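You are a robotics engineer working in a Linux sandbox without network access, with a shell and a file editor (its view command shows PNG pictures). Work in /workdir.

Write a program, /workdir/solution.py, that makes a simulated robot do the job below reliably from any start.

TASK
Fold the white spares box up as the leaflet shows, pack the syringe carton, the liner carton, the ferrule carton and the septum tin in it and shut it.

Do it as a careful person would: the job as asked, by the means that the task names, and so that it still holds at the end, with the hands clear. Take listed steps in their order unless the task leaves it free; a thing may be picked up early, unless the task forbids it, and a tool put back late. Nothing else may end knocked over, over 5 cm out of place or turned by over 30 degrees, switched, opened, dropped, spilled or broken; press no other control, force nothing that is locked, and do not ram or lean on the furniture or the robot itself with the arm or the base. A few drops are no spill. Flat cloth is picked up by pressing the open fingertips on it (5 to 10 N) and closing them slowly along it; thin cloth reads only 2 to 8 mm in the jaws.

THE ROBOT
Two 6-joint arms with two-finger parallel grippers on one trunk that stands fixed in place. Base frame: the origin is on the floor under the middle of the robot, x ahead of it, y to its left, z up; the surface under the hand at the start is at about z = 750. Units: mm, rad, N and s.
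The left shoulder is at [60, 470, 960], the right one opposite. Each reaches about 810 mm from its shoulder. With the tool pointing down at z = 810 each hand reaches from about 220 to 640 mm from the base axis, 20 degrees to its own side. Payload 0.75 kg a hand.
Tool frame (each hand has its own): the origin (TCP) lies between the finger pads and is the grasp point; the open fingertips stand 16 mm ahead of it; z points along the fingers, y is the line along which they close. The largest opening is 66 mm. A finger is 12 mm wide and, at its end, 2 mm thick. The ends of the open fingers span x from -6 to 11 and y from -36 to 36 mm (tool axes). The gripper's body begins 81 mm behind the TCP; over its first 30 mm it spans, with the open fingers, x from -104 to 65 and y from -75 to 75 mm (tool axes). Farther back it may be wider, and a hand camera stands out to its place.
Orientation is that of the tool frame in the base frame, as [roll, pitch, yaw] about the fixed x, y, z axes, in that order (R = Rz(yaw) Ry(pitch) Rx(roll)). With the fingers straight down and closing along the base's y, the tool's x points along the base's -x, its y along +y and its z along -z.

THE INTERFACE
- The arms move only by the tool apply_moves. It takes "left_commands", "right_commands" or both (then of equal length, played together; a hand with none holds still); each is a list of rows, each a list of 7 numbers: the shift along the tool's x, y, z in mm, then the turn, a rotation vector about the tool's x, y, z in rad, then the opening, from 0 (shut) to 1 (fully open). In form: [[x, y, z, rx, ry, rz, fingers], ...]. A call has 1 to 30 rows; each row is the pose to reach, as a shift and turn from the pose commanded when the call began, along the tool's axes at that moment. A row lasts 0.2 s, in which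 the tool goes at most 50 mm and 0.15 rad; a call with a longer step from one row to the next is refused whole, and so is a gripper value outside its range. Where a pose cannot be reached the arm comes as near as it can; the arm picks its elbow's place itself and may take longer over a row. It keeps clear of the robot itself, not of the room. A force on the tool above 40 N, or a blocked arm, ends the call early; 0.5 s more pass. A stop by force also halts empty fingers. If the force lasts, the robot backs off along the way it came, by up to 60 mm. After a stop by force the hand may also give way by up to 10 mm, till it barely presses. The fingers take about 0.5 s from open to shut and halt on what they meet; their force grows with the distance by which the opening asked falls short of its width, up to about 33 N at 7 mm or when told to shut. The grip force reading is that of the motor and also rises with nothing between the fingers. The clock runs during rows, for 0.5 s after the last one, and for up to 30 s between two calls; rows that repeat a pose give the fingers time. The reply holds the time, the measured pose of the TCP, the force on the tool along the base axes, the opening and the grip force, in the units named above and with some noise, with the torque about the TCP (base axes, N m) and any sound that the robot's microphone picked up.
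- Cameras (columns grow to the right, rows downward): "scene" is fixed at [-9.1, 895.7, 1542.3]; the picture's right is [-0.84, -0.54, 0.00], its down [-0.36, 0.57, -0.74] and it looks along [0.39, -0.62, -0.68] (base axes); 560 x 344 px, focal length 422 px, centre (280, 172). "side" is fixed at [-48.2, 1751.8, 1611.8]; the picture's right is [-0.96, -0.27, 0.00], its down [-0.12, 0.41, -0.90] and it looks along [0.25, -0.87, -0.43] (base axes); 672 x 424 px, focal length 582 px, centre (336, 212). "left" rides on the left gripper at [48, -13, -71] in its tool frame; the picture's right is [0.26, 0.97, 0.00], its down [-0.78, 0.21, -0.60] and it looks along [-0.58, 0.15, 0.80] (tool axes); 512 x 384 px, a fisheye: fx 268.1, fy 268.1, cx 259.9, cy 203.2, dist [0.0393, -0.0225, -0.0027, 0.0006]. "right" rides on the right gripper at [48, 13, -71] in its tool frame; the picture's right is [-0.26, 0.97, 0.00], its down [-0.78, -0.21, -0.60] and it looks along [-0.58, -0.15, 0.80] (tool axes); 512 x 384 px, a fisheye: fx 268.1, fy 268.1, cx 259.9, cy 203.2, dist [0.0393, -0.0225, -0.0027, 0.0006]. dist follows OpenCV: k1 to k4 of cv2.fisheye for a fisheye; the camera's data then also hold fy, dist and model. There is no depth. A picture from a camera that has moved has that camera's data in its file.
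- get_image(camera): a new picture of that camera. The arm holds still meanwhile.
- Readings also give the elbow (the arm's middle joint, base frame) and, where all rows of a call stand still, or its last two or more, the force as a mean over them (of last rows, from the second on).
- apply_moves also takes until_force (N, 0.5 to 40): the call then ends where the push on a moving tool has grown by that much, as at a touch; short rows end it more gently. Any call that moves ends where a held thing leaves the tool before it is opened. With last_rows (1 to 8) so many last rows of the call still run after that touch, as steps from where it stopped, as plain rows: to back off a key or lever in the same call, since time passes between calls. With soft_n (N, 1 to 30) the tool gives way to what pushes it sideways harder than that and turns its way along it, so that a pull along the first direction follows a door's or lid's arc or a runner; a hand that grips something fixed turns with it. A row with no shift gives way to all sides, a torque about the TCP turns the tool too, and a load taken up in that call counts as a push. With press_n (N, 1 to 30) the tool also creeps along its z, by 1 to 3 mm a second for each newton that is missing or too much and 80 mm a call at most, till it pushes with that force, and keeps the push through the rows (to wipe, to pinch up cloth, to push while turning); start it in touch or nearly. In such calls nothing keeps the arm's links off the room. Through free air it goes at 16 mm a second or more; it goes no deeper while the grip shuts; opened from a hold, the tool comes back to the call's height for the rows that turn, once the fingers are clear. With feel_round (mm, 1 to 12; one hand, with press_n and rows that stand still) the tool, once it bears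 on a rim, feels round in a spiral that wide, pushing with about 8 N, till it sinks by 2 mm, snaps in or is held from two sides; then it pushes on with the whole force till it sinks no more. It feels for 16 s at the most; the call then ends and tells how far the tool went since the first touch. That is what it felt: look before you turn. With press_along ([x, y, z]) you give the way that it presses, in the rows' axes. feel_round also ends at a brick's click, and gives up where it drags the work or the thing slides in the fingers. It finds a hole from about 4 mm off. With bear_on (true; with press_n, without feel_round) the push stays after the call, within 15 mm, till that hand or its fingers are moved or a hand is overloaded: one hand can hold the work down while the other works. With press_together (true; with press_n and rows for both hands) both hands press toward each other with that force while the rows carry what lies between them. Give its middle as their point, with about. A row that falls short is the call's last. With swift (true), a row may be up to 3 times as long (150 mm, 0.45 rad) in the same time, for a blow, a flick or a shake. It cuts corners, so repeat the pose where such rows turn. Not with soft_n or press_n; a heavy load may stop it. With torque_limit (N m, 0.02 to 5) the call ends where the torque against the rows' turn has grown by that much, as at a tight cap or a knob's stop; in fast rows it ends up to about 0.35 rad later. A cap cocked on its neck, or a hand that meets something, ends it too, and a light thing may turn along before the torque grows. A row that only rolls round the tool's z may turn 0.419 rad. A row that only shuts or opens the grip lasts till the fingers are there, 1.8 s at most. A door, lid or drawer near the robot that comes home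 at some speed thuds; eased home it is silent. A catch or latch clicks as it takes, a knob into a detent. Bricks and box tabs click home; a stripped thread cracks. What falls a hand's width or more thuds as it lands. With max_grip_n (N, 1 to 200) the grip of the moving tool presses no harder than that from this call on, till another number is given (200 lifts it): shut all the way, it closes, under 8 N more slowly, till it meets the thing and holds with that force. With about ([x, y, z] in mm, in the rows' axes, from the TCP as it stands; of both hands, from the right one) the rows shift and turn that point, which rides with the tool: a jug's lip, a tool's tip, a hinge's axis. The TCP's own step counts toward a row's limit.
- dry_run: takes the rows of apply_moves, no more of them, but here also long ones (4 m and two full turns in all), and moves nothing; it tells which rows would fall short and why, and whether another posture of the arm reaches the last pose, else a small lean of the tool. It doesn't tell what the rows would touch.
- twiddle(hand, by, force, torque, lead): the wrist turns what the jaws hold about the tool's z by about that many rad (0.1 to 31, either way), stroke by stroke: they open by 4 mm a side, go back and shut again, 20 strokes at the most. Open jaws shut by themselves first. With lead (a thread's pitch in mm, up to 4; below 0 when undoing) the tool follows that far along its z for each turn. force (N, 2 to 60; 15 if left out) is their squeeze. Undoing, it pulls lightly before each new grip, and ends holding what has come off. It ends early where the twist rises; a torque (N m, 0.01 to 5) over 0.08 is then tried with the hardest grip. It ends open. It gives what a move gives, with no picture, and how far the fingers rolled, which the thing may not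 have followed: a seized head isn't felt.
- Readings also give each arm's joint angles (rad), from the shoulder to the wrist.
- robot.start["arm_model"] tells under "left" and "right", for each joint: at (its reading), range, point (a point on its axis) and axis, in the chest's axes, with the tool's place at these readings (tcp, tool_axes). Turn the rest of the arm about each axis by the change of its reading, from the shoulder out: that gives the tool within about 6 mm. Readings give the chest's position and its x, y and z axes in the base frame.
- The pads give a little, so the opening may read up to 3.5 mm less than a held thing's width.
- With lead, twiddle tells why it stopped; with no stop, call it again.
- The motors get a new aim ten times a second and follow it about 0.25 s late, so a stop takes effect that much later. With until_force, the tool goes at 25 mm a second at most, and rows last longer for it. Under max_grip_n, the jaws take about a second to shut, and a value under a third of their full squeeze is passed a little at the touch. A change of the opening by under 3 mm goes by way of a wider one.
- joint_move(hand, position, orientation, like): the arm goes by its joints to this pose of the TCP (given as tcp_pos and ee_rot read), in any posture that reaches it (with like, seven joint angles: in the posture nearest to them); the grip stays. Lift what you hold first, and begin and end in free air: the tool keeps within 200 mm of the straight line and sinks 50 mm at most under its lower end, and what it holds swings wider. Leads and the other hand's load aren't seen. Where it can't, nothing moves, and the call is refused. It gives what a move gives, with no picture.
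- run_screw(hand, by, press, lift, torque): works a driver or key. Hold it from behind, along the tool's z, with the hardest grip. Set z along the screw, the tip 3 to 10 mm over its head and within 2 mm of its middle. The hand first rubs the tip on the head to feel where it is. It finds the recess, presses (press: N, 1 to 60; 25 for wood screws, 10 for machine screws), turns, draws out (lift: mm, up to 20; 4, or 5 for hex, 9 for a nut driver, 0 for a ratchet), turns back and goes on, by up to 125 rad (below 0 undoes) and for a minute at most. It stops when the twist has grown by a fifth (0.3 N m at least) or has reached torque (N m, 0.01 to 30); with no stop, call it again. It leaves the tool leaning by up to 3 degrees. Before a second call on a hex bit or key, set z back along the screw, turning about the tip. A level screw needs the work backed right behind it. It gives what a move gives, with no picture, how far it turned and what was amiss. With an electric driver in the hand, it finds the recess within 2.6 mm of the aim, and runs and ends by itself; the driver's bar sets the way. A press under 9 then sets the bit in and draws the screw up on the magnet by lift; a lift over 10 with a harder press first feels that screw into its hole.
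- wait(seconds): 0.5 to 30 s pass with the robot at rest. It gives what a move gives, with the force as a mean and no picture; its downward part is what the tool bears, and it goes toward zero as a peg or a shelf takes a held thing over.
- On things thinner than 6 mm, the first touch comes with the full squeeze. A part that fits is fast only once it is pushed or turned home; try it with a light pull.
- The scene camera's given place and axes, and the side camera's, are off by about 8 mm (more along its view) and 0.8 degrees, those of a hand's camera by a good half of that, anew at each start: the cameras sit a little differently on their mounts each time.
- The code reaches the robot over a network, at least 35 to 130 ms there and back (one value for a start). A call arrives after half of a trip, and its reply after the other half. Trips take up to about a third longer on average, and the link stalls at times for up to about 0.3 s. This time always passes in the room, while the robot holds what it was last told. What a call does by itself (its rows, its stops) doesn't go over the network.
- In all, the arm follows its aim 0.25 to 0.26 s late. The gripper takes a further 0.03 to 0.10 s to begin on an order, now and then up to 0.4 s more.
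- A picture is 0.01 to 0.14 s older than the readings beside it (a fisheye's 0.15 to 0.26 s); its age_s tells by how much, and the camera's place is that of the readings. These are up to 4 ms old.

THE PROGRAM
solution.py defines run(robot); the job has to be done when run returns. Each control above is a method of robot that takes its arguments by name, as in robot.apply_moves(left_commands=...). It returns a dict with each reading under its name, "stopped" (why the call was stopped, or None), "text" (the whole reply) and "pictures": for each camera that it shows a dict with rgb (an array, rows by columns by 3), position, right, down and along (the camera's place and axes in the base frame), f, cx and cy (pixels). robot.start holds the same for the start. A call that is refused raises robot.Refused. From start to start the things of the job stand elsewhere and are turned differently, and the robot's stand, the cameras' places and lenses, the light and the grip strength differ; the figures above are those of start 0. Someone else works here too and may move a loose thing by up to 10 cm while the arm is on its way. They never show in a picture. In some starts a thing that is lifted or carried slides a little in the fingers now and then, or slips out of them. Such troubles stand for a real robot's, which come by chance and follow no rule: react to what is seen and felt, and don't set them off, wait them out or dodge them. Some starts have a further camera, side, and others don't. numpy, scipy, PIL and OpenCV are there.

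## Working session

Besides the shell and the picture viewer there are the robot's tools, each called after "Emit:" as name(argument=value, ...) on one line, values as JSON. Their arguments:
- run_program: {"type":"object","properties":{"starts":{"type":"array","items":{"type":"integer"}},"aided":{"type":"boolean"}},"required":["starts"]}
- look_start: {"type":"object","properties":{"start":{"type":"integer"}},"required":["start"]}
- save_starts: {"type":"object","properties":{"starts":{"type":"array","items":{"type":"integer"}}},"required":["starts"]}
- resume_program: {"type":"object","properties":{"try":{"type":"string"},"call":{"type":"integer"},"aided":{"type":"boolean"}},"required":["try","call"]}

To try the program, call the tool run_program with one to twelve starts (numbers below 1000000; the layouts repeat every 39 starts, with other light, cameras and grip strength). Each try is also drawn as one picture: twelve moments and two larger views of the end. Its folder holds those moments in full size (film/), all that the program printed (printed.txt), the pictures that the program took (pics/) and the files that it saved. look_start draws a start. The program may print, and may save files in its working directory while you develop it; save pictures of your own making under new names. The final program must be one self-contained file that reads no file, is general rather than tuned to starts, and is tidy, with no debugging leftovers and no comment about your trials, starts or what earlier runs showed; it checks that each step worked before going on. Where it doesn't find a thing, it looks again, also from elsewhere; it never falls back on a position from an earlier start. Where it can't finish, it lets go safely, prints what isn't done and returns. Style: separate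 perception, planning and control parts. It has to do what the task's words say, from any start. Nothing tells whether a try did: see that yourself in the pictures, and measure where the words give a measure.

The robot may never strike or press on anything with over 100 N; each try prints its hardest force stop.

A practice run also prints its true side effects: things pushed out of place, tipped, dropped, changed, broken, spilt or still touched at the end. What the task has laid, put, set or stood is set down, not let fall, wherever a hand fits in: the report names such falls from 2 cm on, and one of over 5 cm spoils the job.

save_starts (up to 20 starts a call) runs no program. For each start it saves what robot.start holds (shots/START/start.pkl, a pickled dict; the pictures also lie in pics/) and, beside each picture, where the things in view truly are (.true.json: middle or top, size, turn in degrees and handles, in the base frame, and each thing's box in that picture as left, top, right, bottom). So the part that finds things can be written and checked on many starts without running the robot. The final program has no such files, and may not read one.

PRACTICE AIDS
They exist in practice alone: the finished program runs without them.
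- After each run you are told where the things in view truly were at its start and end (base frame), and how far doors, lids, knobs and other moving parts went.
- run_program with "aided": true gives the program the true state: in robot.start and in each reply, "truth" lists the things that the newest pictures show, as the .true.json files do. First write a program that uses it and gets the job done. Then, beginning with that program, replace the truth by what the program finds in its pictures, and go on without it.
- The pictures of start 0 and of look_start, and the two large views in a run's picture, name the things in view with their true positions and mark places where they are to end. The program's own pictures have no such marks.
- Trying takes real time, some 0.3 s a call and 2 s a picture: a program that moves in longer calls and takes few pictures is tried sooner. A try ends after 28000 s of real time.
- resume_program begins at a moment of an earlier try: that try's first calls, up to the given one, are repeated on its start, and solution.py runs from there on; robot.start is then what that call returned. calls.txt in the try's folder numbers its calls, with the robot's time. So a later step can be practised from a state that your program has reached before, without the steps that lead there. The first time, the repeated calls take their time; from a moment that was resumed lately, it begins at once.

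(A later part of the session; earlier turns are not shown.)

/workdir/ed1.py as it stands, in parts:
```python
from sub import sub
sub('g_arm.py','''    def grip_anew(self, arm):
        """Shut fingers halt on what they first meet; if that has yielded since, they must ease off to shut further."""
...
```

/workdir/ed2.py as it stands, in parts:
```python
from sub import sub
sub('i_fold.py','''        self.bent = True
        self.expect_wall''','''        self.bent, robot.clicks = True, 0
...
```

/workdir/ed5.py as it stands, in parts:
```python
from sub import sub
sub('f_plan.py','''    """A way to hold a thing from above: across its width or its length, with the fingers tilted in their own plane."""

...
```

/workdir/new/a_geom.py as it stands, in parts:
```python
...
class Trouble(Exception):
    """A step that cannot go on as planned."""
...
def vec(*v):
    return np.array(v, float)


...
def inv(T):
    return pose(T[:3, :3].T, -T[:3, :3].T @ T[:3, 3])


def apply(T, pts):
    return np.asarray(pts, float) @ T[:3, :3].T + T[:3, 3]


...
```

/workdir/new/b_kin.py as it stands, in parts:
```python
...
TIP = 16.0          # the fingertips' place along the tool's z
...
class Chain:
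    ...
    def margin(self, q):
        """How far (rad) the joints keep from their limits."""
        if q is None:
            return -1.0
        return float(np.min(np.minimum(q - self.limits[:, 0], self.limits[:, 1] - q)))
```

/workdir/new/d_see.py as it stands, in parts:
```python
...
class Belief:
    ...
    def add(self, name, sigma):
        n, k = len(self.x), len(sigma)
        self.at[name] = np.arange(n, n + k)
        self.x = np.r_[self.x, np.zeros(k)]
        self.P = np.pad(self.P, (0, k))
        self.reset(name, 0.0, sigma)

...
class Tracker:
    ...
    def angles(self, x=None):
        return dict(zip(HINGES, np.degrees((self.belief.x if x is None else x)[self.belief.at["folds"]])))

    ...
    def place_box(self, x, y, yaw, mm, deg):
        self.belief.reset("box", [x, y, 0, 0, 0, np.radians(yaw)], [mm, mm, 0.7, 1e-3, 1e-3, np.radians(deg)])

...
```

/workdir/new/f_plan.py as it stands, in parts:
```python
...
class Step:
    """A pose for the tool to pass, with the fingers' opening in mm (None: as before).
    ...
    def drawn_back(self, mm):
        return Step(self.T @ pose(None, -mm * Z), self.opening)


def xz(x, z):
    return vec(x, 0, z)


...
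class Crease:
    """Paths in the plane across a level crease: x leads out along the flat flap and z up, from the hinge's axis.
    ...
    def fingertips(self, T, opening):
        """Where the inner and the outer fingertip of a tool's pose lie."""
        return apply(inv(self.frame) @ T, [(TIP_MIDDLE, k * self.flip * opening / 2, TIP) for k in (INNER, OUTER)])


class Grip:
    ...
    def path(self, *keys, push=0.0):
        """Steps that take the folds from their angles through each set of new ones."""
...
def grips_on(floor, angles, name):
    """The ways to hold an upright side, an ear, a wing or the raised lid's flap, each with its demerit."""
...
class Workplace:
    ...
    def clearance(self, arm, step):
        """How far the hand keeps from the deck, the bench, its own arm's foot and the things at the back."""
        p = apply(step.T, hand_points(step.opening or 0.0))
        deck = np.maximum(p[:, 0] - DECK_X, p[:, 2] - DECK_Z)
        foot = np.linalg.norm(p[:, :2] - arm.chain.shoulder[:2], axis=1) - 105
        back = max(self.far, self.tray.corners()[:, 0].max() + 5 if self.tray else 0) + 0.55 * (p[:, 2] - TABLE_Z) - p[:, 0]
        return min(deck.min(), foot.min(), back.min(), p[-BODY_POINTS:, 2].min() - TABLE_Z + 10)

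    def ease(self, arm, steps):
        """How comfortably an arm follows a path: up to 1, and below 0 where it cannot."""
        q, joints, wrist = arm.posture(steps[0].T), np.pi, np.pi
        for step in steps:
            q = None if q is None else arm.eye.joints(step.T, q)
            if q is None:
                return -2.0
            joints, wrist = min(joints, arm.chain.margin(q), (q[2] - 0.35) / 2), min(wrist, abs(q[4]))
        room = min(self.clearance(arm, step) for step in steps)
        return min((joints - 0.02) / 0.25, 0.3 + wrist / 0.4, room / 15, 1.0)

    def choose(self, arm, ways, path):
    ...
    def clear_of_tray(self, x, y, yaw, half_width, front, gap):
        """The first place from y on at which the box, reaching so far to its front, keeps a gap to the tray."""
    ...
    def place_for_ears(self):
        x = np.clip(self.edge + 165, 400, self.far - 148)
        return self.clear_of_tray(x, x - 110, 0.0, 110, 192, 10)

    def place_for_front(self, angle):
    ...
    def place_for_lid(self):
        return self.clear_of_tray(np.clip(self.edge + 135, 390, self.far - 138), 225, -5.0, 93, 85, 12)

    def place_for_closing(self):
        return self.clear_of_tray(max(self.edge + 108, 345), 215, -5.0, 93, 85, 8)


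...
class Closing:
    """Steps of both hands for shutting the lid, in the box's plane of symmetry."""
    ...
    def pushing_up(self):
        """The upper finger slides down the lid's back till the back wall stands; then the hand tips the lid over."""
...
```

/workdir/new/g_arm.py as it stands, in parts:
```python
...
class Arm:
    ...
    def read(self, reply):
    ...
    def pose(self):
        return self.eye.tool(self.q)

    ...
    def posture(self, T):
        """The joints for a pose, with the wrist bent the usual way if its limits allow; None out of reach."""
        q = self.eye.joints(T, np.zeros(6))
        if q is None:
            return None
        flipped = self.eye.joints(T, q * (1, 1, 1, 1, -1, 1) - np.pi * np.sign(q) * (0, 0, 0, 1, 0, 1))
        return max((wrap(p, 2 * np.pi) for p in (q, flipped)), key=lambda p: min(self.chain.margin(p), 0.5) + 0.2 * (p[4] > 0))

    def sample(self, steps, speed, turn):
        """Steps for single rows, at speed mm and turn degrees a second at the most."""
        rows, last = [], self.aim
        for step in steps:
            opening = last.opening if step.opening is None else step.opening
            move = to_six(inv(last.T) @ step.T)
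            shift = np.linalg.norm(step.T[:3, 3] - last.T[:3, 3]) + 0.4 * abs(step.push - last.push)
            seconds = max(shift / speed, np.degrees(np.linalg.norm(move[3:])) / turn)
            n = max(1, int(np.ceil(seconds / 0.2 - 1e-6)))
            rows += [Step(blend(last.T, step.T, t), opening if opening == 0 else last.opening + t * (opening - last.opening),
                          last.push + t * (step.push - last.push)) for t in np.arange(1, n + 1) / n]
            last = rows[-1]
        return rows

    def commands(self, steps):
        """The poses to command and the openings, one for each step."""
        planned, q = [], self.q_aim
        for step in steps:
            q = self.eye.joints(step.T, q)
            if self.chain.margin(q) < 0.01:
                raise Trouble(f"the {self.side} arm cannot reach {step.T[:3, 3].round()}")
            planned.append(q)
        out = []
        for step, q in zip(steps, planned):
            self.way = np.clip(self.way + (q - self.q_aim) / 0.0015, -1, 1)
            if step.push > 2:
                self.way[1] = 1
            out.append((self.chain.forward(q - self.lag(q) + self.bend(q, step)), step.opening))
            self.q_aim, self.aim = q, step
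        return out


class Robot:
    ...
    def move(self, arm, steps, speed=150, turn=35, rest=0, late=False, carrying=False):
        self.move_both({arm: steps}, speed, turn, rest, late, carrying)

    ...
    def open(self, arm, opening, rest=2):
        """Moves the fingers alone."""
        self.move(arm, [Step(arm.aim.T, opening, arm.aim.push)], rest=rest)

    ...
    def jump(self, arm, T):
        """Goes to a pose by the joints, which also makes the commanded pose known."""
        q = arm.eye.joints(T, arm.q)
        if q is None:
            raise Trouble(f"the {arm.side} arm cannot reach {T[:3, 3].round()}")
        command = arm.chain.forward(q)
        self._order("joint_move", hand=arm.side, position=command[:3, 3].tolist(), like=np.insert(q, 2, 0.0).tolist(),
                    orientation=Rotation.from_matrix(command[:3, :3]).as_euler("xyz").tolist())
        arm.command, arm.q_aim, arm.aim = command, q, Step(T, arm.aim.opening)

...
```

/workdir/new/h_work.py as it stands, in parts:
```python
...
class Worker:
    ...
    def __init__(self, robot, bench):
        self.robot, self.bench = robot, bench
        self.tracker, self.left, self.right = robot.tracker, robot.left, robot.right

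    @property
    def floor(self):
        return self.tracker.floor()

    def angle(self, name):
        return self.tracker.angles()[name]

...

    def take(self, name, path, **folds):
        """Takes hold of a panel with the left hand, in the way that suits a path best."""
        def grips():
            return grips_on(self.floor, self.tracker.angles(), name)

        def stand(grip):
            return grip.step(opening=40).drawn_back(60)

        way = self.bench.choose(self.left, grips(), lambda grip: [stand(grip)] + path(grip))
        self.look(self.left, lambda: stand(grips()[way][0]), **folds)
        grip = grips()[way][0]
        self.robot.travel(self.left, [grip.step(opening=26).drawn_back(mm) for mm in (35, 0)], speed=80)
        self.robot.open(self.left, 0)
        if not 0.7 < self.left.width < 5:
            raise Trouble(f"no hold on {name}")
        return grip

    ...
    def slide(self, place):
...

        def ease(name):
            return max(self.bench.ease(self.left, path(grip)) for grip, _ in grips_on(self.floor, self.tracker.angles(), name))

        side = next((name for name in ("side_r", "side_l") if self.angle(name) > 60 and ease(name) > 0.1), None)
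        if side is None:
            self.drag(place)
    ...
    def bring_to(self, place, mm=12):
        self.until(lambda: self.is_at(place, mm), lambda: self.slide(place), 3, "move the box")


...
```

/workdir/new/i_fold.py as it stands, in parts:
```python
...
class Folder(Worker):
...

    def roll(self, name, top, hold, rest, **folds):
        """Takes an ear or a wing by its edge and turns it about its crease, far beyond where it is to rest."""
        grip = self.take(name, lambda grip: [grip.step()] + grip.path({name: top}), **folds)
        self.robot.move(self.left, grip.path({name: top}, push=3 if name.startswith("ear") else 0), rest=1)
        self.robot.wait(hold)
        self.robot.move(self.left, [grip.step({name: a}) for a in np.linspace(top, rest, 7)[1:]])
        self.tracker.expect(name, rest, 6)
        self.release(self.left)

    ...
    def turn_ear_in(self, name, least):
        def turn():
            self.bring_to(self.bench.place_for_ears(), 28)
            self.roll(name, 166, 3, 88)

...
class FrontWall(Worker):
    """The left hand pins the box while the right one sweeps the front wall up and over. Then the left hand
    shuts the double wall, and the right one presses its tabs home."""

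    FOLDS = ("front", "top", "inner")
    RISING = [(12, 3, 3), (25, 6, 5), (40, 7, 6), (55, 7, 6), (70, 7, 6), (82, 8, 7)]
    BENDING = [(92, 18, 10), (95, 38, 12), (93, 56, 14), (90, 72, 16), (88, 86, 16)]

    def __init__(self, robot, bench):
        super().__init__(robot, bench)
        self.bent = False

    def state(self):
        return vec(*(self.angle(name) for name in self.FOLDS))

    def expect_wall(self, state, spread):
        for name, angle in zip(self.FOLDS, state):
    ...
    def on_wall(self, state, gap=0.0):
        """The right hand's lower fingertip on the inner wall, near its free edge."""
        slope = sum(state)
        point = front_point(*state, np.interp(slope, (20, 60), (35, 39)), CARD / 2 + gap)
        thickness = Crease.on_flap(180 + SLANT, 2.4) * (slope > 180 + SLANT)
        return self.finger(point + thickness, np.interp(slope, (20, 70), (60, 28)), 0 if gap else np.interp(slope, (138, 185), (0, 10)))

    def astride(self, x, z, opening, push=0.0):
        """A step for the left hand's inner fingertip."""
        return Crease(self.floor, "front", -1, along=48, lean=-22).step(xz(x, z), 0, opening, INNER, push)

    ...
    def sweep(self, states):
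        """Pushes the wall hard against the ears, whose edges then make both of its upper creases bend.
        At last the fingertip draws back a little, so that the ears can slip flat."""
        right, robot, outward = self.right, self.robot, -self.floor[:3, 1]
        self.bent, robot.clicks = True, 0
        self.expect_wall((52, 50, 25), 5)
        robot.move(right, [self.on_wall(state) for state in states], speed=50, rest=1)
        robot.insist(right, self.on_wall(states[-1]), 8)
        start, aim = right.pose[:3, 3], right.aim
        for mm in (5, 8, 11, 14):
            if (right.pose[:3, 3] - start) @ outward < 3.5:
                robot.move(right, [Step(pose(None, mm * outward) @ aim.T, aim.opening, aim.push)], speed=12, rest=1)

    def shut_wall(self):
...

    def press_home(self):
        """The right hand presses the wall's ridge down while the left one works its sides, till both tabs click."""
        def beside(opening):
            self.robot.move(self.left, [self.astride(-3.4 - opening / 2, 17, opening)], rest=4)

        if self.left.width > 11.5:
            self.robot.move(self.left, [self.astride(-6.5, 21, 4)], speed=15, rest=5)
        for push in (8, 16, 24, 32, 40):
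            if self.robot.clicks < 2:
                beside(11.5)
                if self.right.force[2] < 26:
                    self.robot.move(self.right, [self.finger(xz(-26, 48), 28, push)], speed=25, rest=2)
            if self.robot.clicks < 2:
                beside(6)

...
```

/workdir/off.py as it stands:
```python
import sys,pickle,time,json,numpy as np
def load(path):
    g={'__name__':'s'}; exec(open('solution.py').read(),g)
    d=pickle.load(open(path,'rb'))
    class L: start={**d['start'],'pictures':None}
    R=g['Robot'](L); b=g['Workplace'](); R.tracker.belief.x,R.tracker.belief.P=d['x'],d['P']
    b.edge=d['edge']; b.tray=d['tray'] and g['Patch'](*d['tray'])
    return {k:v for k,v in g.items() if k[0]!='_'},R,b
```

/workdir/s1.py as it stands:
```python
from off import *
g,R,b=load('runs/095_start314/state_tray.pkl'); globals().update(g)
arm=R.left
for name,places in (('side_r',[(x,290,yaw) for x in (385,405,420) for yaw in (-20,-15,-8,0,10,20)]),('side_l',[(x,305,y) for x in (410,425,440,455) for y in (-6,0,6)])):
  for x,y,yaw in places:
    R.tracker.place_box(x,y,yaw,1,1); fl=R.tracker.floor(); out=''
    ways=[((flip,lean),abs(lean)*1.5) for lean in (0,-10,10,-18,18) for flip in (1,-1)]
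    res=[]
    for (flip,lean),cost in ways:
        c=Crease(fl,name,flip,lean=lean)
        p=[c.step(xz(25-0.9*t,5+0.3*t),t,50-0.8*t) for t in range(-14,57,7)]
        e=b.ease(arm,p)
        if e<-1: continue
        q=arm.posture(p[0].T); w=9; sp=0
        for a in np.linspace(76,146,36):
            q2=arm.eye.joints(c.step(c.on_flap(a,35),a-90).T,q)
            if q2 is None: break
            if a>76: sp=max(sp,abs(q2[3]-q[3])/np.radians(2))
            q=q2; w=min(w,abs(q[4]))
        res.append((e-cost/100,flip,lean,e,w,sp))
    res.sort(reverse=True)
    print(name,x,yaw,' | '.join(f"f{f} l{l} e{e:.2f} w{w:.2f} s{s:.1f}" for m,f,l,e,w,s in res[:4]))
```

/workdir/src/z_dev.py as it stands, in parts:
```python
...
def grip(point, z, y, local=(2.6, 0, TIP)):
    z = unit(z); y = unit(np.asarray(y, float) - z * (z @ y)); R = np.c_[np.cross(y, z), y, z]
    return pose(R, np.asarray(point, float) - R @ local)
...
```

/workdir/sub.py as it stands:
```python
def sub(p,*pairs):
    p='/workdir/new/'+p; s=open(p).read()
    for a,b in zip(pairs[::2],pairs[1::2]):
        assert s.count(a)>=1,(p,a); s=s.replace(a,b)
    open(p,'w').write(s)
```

```bash
cd /workdir; cat > e1.py <<'EOF'
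from sub import sub
sub('f_plan.py',
'''        q, joints, wrist = arm.posture(steps[0].T), np.pi, np.pi
        for step in steps:
            q = None if q is None else arm.eye.joints(step.T, q)
            if q is None:
                return -2.0
            joints, wrist = min(joints, arm.chain.margin(q), (q[2] - 0.35) / 2), min(wrist, abs(q[4]))
        room = min(self.clearance(arm, step) for step in steps)
        return min((joints - 0.02) / 0.25, 0.3 + wrist / 0.4, room / 15, 1.0)
''','''        postures = [arm.posture(steps[0].T)]
        for step in steps:
            postures.append(None if postures[-1] is None else arm.eye.joints(step.T, postures[-1]))
        if postures[-1] is None:
            return -2.0
        q = np.array(postures)
        joints = min(*map(arm.chain.margin, q), (q[:, 2].min() - 0.35) / 2)
        wrist_bend, forearm_swing = np.abs(q[:, 4]).min(), np.abs(np.diff(q[:, 3])).max()
        room = min(self.clearance(arm, step) for step in steps)
        return min((joints - 0.02) / 0.25, 0.3 + wrist_bend / 0.4, (1.2 - forearm_swing) / 0.5, room / 15, 1.0)
''',
'''        x = np.clip(self.edge + 165, 400, self.far - 148)
        return self.clear_of_tray(x, x - 110, 0.0, 110, 192, 10)
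''','''        x = max(self.edge + 152, 400)
        return self.clear_of_tray(x, 290 + 1.3 * (x - 400), 0.0, 110, 192, 10)
''')
sub('g_arm.py',
'''        """Steps for single rows, at speed mm and turn degrees a second at the most."""
        rows, last = [], self.aim
        for step in steps:
''','''        """Steps for single rows, at speed mm and turn degrees a second at the most, and with no joint racing."""
        rows, last, q = [], self.aim, self.q_aim
        for step in steps:
            q, before = self.joints_for(step, q), q
''',
'''np.degrees(np.linalg.norm(move[3:])) / turn)
''','''np.degrees(np.linalg.norm(move[3:])) / turn, np.abs(q - before).max() / 2)
''',
'''            q = self.eye.joints(step.T, q)
            if self.chain.margin(q) < 0.01:
                raise Trouble(f"the {self.side} arm cannot reach {step.T[:3, 3].round()}")
            planned.append(q)
''','''            q = self.joints_for(step, q)
            if self.chain.margin(q) < 0.01:
                raise Trouble(f"a joint of the {self.side} arm is at its limit")
            planned.append(q)
''',
'''    def sample(self, steps, speed, turn):
''','''    def joints_for(self, step, near):
        q = self.eye.joints(step.T, near)
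        if q is None:
            raise Trouble(f"the {self.side} arm cannot reach {step.T[:3, 3].round()}")
        return q

    def sample(self, steps, speed, turn):
''',
'''        q = arm.eye.joints(T, arm.q)
        if q is None:
            raise Trouble(f"the {arm.side} arm cannot reach {T[:3, 3].round()}")
        command''','''        q = arm.joints_for(Step(T), arm.q)
        command''')
sub('h_work.py',
'''        self.tracker, self.left, self.right = robot.tracker, robot.left, robot.right
''','''        self.tracker, self.left, self.right = robot.tracker, robot.left, robot.right
        self.missed = None      # the panel on which the fingers last shut in vain
''',
'''    def take(self, name, path, **folds):
        """Takes hold of a panel with the left hand, in the way that suits a path best."""
''','''    def ease_of_holding(self, name, path):
        return max(self.bench.ease(self.left, path(grip)) for grip, _ in grips_on(self.floor, self.tracker.angles(), name))

    def take(self, name, path):
        """Takes hold of a panel with the left hand, in the way that suits a path best. After a miss it doubts the panel's angle."""
''',
'''stand(grips()[way][0]), **folds)''','''stand(grips()[way][0]), **{name: np.arange(0, 101, 10)} if self.missed == name else {})''',
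'''        if not 0.7 < self.left.width < 5:
            raise''','''        self.missed = None if 0.7 < self.left.width < 5 else name
        if self.missed:
            raise''',
'''        def ease(name):
            return max(self.bench.ease(self.left, path(grip)) for grip, _ in grips_on(self.floor, self.tracker.angles(), name))

        side = next((name for name in ("side_r", "side_l") if self.angle(name) > 60 and ease(name) > 0.1), None)
''','''        sides = sorted(("side_r", "side_l"), key=lambda name: name == self.missed)
        side = next((name for name in sides if self.angle(name) > 60 and self.ease_of_holding(name, path) > 0.1), None)
''')
sub('i_fold.py',
'''    def roll(self, name, top, hold, rest, **folds):''','''    def roll(self, name, top, hold, rest):''',
'''grip.path({name: top}), **folds)''','''grip.path({name: top}))''',
'''            self.bring_to(self.bench.place_for_ears(), 28)
''','''            within_reach = self.ease_of_holding(name, lambda grip: [grip.step()] + grip.path({name: 166})) > 0.15
            self.bring_to(self.bench.place_for_ears(), 32 if within_reach else 10)
''',
'''        At last the fingertip draws back a little, so that the ears can slip flat."""
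        right, robot, outward = self.right, self.robot, -self.floor[:3, 1]
''','''        Ears that are dragged inward hold the wall high; the fingertip then draws back till they slip flat."""
        right, robot, crease = self.right, self.robot, Crease(self.floor, "front", -1)
''',
'''        start, aim = right.pose[:3, 3], right.aim
        for mm in (5, 8, 11, 14):
            if (right.pose[:3, 3] - start) @ outward < 3.5:
                robot.move(right, [Step(pose(None, mm * outward) @ aim.T, aim.opening, aim.push)], speed=12, rest=1)
''','''        start, aim = crease.fingertips(right.pose, right.width)[1], right.aim
        for mm in range(5, 21, 3):
            tip = crease.fingertips(right.pose, right.width)[1]
            if tip[2] > self.LOW_ENOUGH and tip[0] - start[0] < 10:
                robot.move(right, [Step(pose(None, mm * crease.frame[:3, 0]) @ aim.T, aim.opening, aim.push)], speed=12, rest=1)
''',
'''(88, 86, 16)]
''','''(88, 86, 16)]
    LOW_ENOUGH = 53.0       # the height of a fingertip on the inner wall when the ears lie nearly flat
''',
'''        if self.left.width > 11.5:
            self.robot.move(self.left, [self.astride(-6.5, 21, 4)], speed=15, rest=5)
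        for push''','''        self.free_tabs()
        for push''',
'''    def press_home(self):
''','''    def free_tabs(self):
        """Tabs that jam on the floor slip on when the box is lifted a little by the squeezed wall."""
        for height, opening in ((21, 4), (24, 2), (27, 0)):
            if self.left.width > 11.5:
                self.robot.move(self.left, [self.astride(-6.5, height, opening)], speed=15, rest=5)

    def press_home(self):
''')
EOF
python3 e1.py; ./mk; cat > s3.py <<'EOF'
from off import *
g,R,b=load('runs/095_start341/state_ears.pkl'); globals().update(g)
R.tracker.place_box(385,235,-10,1,1); F=FrontWall(R,b)
s=F.on_wall(vec(88,86,16)); print(apply(inv(F.floor)@s.T,(2.6,0,TIP)), Crease(F.floor,'front',-1).fingertips(s.T,26), s.opening, s.push)
EOF
python3 s3.py; python3 s1.py | cut -c1-110
```

```text
ok
[-55.         -26.96087017  62.171653  ] [[-63.23782772 -55.          70.38253573]
 [-45.84043195 -55.          51.06077027]] 28.0 10.0
side_r 385 -20 f1 l10 e0.91 w0.34 s5.3 | f1 l18 e0.28 w0.52 s3.2 | f-1 l-18 e0.28 w0.34 s5.1 | f-1 l0 e-0.19 w
side_r 385 -15 f1 l10 e0.90 w0.39 s4.4 | f1 l18 e0.28 w0.57 s2.8 | f-1 l-18 e0.28 w0.30 s6.1 | f1 l0 e-0.21 w0
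side_r 385 -8 f1 l10 e0.92 w0.46 s3.6 | f1 l0 e0.55 w0.23 s7.8 | f-1 l-10 e0.53 w0.03 s40.7 | f1 l-10 e0.53 w0
side_r 385 0 f1 l0 e1.00 w0.31 s5.5 | f1 l10 e0.94 w0.54 s2.9 | f-1 l-10 e0.47 w0.06 s25.2 | f1 l-10 e0.28 w0.
side_r 385 10 f1 l0 e1.00 w0.41 s3.9 | f1 l10 e0.94 w0.65 s2.2 | f1 l-10 e0.44 w0.17 s10.1 | f1 l18 e0.28 w0.8
side_r 385 20 f1 l0 e1.00 w0.51 s2.9 | f1 l10 e0.94 w0.74 s1.8 | f1 l-10 e0.87 w0.26 s6.1 | f1 l-18 e0.52 w0.0
side_r 405 -20 f1 l10 e0.59 w0.32 s5.5 | f1 l18 e0.28 w0.51 s3.3 | f-1 l-18 e0.28 w0.36 s5.0 | f-1 l-10 e0.16 
side_r 405 -15 f1 l10 e0.58 w0.38 s4.6 | f1 l18 e0.28 w0.56 s2.9 | f-1 l-18 e0.28 w0.30 s5.9 | f1 l0 e-0.19 w0
side_r 405 -8 f1 l0 e0.55 w0.22 s8.2 | f1 l10 e0.60 w0.45 s3.7 | f-1 l-10 e0.54 w0.04 s35.4 | f1 l-10 e0.53 w0
side_r 405 0 f1 l0 e0.91 w0.31 s5.6 | f1 l10 e0.66 w0.54 s2.9 | f1 l-10 e0.58 w0.07 s25.8 | f-1 l-10 e0.56 w0.
side_r 405 10 f1 l0 e1.00 w0.41 s3.9 | f1 l10 e0.80 w0.65 s2.3 | f1 l18 e0.28 w0.83 s1.6 | f1 l-10 e0.14 w0.17
side_r 405 20 f1 l0 e1.00 w0.51 s2.9 | f1 l10 e0.94 w0.75 s1.8 | f1 l-10 e0.90 w0.27 s5.9 | f1 l-18 e0.43 w0.0
side_r 420 -20 f-1 l-10 e0.36 w0.18 s10.3 | f1 l10 e0.29 w0.32 s5.7 | f1 l18 e0.16 w0.50 s3.4 | f-1 l-18 e-0.0
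side_r 420 -15 f1 l10 e0.27 w0.37 s4.7 | f-1 l-18 e0.28 w0.31 s5.7 | f1 l0 e-0.01 w0.14 s13.4 | f1 l18 e0.09 w
side_r 420 -8 f1 l0 e0.52 w0.22 s8.3 | f-1 l-10 e0.47 w0.05 s39.5 | f1 l-10 e0.46 w0.03 s43.6 | f1 l10 e0.29 w
side_r 420 0 f1 l0 e0.65 w0.31 s5.7 | f1 l-10 e0.53 w0.07 s26.2 | f-1 l-10 e0.52 w0.06 s29.0 | f1 l10 e0.36 w0
side_r 420 10 f1 l0 e0.86 w0.41 s3.9 | f1 l10 e0.53 w0.65 s2.3 | f1 l18 e0.16 w0.83 s1.6 | f1 l-10 e0.03 w0.17
side_r 420 20 f1 l0 e1.00 w0.52 s2.9 | f1 l-10 e0.92 w0.28 s5.9 | f1 l10 e0.56 w0.75 s1.8 | f-1 l-18 e0.25 w0.
side_l 410 -6 f-1 l0 e0.41 w0.36 s2.6 | f-1 l10 e0.10 w0.24 s0.1 | f1 l10 e0.07 w0.23 s0.2 | f1 l18 e0.14 w0.2
side_l 410 0 f-1 l0 e0.41 w0.41 s2.7 | f1 l10 e-0.28 w0.22 s1.8 | f-1 l-10 e-0.28 w0.61 s1.8 | f-1 l10 e-0.29 
side_l 410 6 f-1 l0 e0.41 w0.45 s2.6 | f-1 l-10 e0.07 w0.67 s1.7 | f-1 l-18 e0.14 w0.84 s1.2 | f-1 l10 e-0.38 
side_l 425 -6 f1 l0 e0.41 w0.37 s2.4 | f-1 l0 e0.41 w0.37 s2.4 | f1 l10 e0.52 w0.26 s0.3 | f-1 l10 e0.51 w0.26
side_l 425 0 f-1 l0 e0.51 w0.41 s2.5 | f-1 l-10 e0.54 w0.62 s1.8 | f-1 l10 e0.45 w0.24 s1.6 | f1 l10 e0.43 w0.
side_l 425 6 f-1 l0 e0.41 w0.46 s2.5 | f-1 l-10 e0.55 w0.67 s1.7 | f-1 l10 e0.24 w0.25 s3.1 | f-1 l-18 e0.28 w
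side_l 440 -6 f1 l0 e0.84 w0.38 s2.2 | f-1 l0 e0.82 w0.38 s2.2 | f-1 l-10 e0.71 w0.56 s1.9 | f1 l10 e0.58 w0.2
side_l 440 0 f-1 l0 e0.86 w0.42 s2.4 | f-1 l-10 e0.71 w0.62 s1.8 | f-1 l10 e0.51 w0.27 s1.2 | f1 l10 e0.50 w0.
side_l 440 6 f-1 l0 e0.91 w0.47 s2.4 | f-1 l-10 e0.73 w0.68 s1.6 | f-1 l10 e0.57 w0.27 s2.6 | f1 l10 e0.54 w0.
side_l 455 -6 f1 l0 e0.66 w0.39 s1.9 | f-1 l0 e0.64 w0.40 s2.0 | f-1 l18 e0.79 w0.35 s2.5 | f-1 l10 e0.64 w0.3
side_l 455 0 f1 l0 e0.70 w0.43 s2.2 | f-1 l0 e0.68 w0.44 s2.2 | f-1 l18 e0.79 w0.28 s2.4 | f-1 l10 e0.58 w0.29
side_l 455 6 f-1 l0 e0.73 w0.48 s2.2 | f-1 l10 e0.62 w0.29 s2.2 | f1 l10 e0.59 w0.28 s2.2 | f-1 l-10 e0.54 w0.
```

```bash
cd /workdir; cat > e2.py <<'EOF'
from sub import sub
sub('f_plan.py',
'''        wrist_bend, forearm_swing = np.abs(q[:, 4]).min(), np.abs(np.diff(q[:, 3])).max()
''','''        wrist_bend = np.abs(q[:, 4]).min()
        forearm_swing = 1.5 if q[:, 4].min() < 0 < q[:, 4].max() else np.abs(np.diff(q[:, 3])).max()
''')
EOF
python3 e2.py; ./mk "LAST='front'"; python3 s1.py | cut -c1-80 | head -18; (timeout 200 python3 mock.py 313 | tail -3) & (timeout 100 python3 pk.py 1 2 36 5 8 | cut -c1-150); wait
```

```text
ok
side_r 385 -20 f1 l10 e0.91 w0.34 s5.3 | f1 l18 e0.28 w0.52 s3.2 | f-1 l-18 e0.2
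side_r 385 -15 f1 l10 e0.90 w0.39 s4.4 | f1 l18 e0.28 w0.57 s2.8 | f-1 l-18 e0.2
side_r 385 -8 f1 l10 e0.92 w0.46 s3.6 | f1 l0 e0.55 w0.23 s7.8 | f1 l18 e0.28 w0
side_r 385 0 f1 l0 e1.00 w0.31 s5.5 | f1 l10 e0.94 w0.54 s2.9 | f1 l18 e0.28 w0.
side_r 385 10 f1 l0 e1.00 w0.41 s3.9 | f1 l10 e0.94 w0.65 s2.2 | f1 l-10 e0.44 w
side_r 385 20 f1 l0 e1.00 w0.51 s2.9 | f1 l10 e0.94 w0.74 s1.8 | f1 l-10 e0.87 w
side_r 405 -20 f1 l10 e0.59 w0.32 s5.5 | f1 l18 e0.28 w0.51 s3.3 | f-1 l-18 e0.2
side_r 405 -15 f1 l10 e0.58 w0.38 s4.6 | f1 l18 e0.28 w0.56 s2.9 | f-1 l-18 e0.2
side_r 405 -8 f1 l0 e0.55 w0.22 s8.2 | f1 l10 e0.60 w0.45 s3.7 | f1 l18 e0.28 w0
side_r 405 0 f1 l0 e0.91 w0.31 s5.6 | f1 l10 e0.66 w0.54 s2.9 | f1 l18 e0.28 w0.
side_r 405 10 f1 l0 e1.00 w0.41 s3.9 | f1 l10 e0.80 w0.65 s2.3 | f1 l18 e0.28 w0
side_r 405 20 f1 l0 e1.00 w0.51 s2.9 | f1 l10 e0.94 w0.75 s1.8 | f1 l-10 e0.90 w
side_r 420 -20 f-1 l-10 e0.36 w0.18 s10.3 | f1 l10 e0.29 w0.32 s5.7 | f1 l18 e0.
side_r 420 -15 f1 l10 e0.27 w0.37 s4.7 | f-1 l-18 e0.28 w0.31 s5.7 | f1 l0 e-0.0
side_r 420 -8 f1 l0 e0.52 w0.22 s8.3 | f1 l10 e0.29 w0.45 s3.8 | f-1 l-18 e0.21 
side_r 420 0 f1 l0 e0.65 w0.31 s5.7 | f1 l10 e0.36 w0.54 s3.0 | f1 l18 e0.04 w0.
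side_r 420 10 f1 l0 e0.86 w0.41 s3.9 | f1 l10 e0.53 w0.65 s2.3 | f1 l18 e0.16 w0
side_r 420 20 f1 l0 e1.00 w0.52 s2.9 | f1 l-10 e0.92 w0.28 s5.9 | f1 l10 e0.56 w
mock 313 edge 275 345 s 174 calls
1 [411. 225.  -5.]  | syri -0.44 H0.85 | line -2.00 H0.80 | ferr -2.00 H0.90 | sept -2.00 H1.00 3s
2 [409. 225.  -5.]  | ferr 0.70 | line -0.04 H0.79 | sept 0.16 H0.90 | syri -2.00 H0.39 15s
36 [412. 225.  -5.]  | ferr 0.80 | sept 0.80 | line -2.00 H0.80 | syri -2.00 H0.48 2s
5 [390. 225.  -5.]  | syri 0.36 | line -0.50 H0.80 | ferr -2.00 H0.90 | sept -2.00 H1.00 2s
8 [410. 225.  -5.]  | ferr 0.70 | line -2.00 H0.79 | sept -0.02 H0.90 | syri -2.00 H0.45 2s
```

```bash
cd /workdir; cat new_bak5/[a-y]_*.py > /tmp/old.py; cat > s4.py <<'EOF'
from off import *
g,R,b=load('runs/095_start341/state_front.pkl'); globals().update(g)
go={'__name__':'s'}; exec(open('/tmp/old.py').read(),go); bo=go['Workplace']()
arm=R.left
base=dict(R.tracker.angles())
for edge in (180,225,276):
  b.edge=bo.edge=edge; bo.tray=b.tray=None
  x0,y0,yaw0=b.place_for_lid()
  for dx,dy,dyaw in ((0,0,0),(-18,10,-6),(18,10,6),(0,60,0),(-15,-15,6),(15,-15,-6)):
    R.tracker.place_box(x0+dx,y0+dy,yaw0+dyaw,1,1); fl=R.tracker.floor(); out=''
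    def cmp(tag,ways,path):
        global out
        r=[]
        for w in (bo,b):
            m=[w.ease(arm,path(way))-c/100 for way,c in ways]; r.append((int(np.argmax(m)),max(m)))
        out+=f" {tag}:"+(f"{r[1][1]:.2f}" if r[0][0]==r[1][0] else f"[{r[0][0]}>{r[1][0]} {r[0][1]:.2f}>{r[1][1]:.2f}]")
    st=lambda gr:[gr.step(opening=40).drawn_back(60),gr.step()]
    for name in ('ear_lb','ear_rb'): cmp(name,grips_on(fl,base,name),lambda gr:st(gr)+gr.path({name:160}))
    ang={**base,'back':48,'lid':14,'flap':10}
    for name in ('wing_l','wing_r'): cmp(name,grips_on(fl,ang,name),lambda gr:st(gr)+gr.path({name:171}))
    cmp('flap',grips_on(fl,ang,'flap'),lambda gr:st(gr)+gr.path({'back':33,'flap':100}))
    ways=[((f,0),0) for f in (1,-1)]
    for tilts in (range(-5,31,5),range(-20,51,10)):
        cmp('cr',ways,lambda way:[Crease(fl,'flap',way[0]).step(xz(25-0.9*t,5+0.3*t),t,50-0.8*t) for t in tilts])
    R.tracker.place_box(*np.add(b.place_for_closing(),(dx/2,dy/2,dyaw/2)),1,1)
    p=Closing(R.tracker.floor(),{**ang,'back':55,'lid':18}).pushing_up(); out+=f" push {bo.ease(arm,p):.2f}>{b.ease(arm,p):.2f}"
    R.tracker.place_box(x0+dx,y0+dy,yaw0+dyaw,1,1)
    p=Closing(R.tracker.floor(),{**ang,'back':55,'lid':18}).pushing_up(); out+=f" {bo.ease(arm,p):.2f}>{b.ease(arm,p):.2f}"
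    print(edge,dx,dy,dyaw,out)
EOF
python3 s4.py
```

```text
180 0 0 0  ear_lb:1.00 ear_rb:1.00 wing_l:0.90 wing_r:0.48 flap:1.00 cr:1.00 cr:1.00 push 1.00>1.00 1.00>1.00
180 -18 10 -6  ear_lb:1.00 ear_rb:1.00 wing_l:0.90 wing_r:0.74 flap:1.00 cr:1.00 cr:1.00 push 1.00>1.00 1.00>1.00
180 18 10 6  ear_lb:1.00 ear_rb:1.00 wing_l:0.88 wing_r:0.18 flap:1.00 cr:1.00 cr:1.00 push 1.00>1.00 1.00>1.00
180 0 60 0  ear_lb:1.00 ear_rb:1.00 wing_l:0.90 wing_r:0.80 flap:1.00 cr:1.00 cr:1.00 push 1.00>1.00 1.00>1.00
180 -15 -15 6  ear_lb:1.00 ear_rb:1.00 wing_l:-0.34 wing_r:0.21 flap:1.00 cr:1.00 cr:1.00 push 1.00>1.00 1.00>1.00
180 15 -15 -6  ear_lb:1.00 ear_rb:0.80 wing_l:1.00 wing_r:0.39 flap:1.00 cr:1.00 cr:-0.29 push 1.00>1.00 1.00>1.00
225 0 0 0  ear_lb:1.00 ear_rb:1.00 wing_l:0.90 wing_r:0.48 flap:1.00 cr:1.00 cr:1.00 push 1.00>1.00 1.00>1.00
225 -18 10 -6  ear_lb:1.00 ear_rb:1.00 wing_l:0.90 wing_r:0.74 flap:1.00 cr:1.00 cr:1.00 push 1.00>1.00 1.00>1.00
225 18 10 6  ear_lb:1.00 ear_rb:1.00 wing_l:0.88 wing_r:0.18 flap:1.00 cr:1.00 cr:1.00 push 1.00>1.00 1.00>1.00
225 0 60 0  ear_lb:1.00 ear_rb:1.00 wing_l:0.90 wing_r:0.80 flap:1.00 cr:1.00 cr:1.00 push 1.00>1.00 1.00>1.00
225 -15 -15 6  ear_lb:1.00 ear_rb:1.00 wing_l:-0.34 wing_r:0.21 flap:1.00 cr:1.00 cr:1.00 push 1.00>1.00 1.00>1.00
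225 15 -15 -6  ear_lb:1.00 ear_rb:1.00 wing_l:1.00 wing_r:0.39 flap:1.00 cr:1.00 cr:1.00 push 1.00>1.00 1.00>1.00
276 0 0 0  ear_lb:1.00 ear_rb:1.00 wing_l:1.00 wing_r:0.37 flap:1.00 cr:1.00 cr:1.00 push 1.00>1.00 1.00>1.00
276 -18 10 -6  ear_lb:1.00 ear_rb:1.00 wing_l:1.00 wing_r:0.62 flap:1.00 cr:1.00 cr:1.00 push 1.00>1.00 1.00>1.00
276 18 10 6  ear_lb:1.00 ear_rb:1.00 wing_l:1.00 wing_r:0.03 flap:1.00 cr:1.00 cr:1.00 push 1.00>1.00 1.00>1.00
276 0 60 0  ear_lb:1.00 ear_rb:1.00 wing_l:1.00 wing_r:0.73 flap:1.00 cr:1.00 cr:1.00 push 1.00>1.00 1.00>1.00
276 -15 -15 6  ear_lb:1.00 ear_rb:1.00 wing_l:0.80 wing_r:0.10 flap:1.00 cr:1.00 cr:1.00 push 1.00>1.00 1.00>1.00
276 15 -15 -6  ear_lb:1.00 ear_rb:1.00 wing_l:1.00 wing_r:0.23 flap:1.00 cr:1.00 cr:1.00 push 1.00>1.00 1.00>1.00
```

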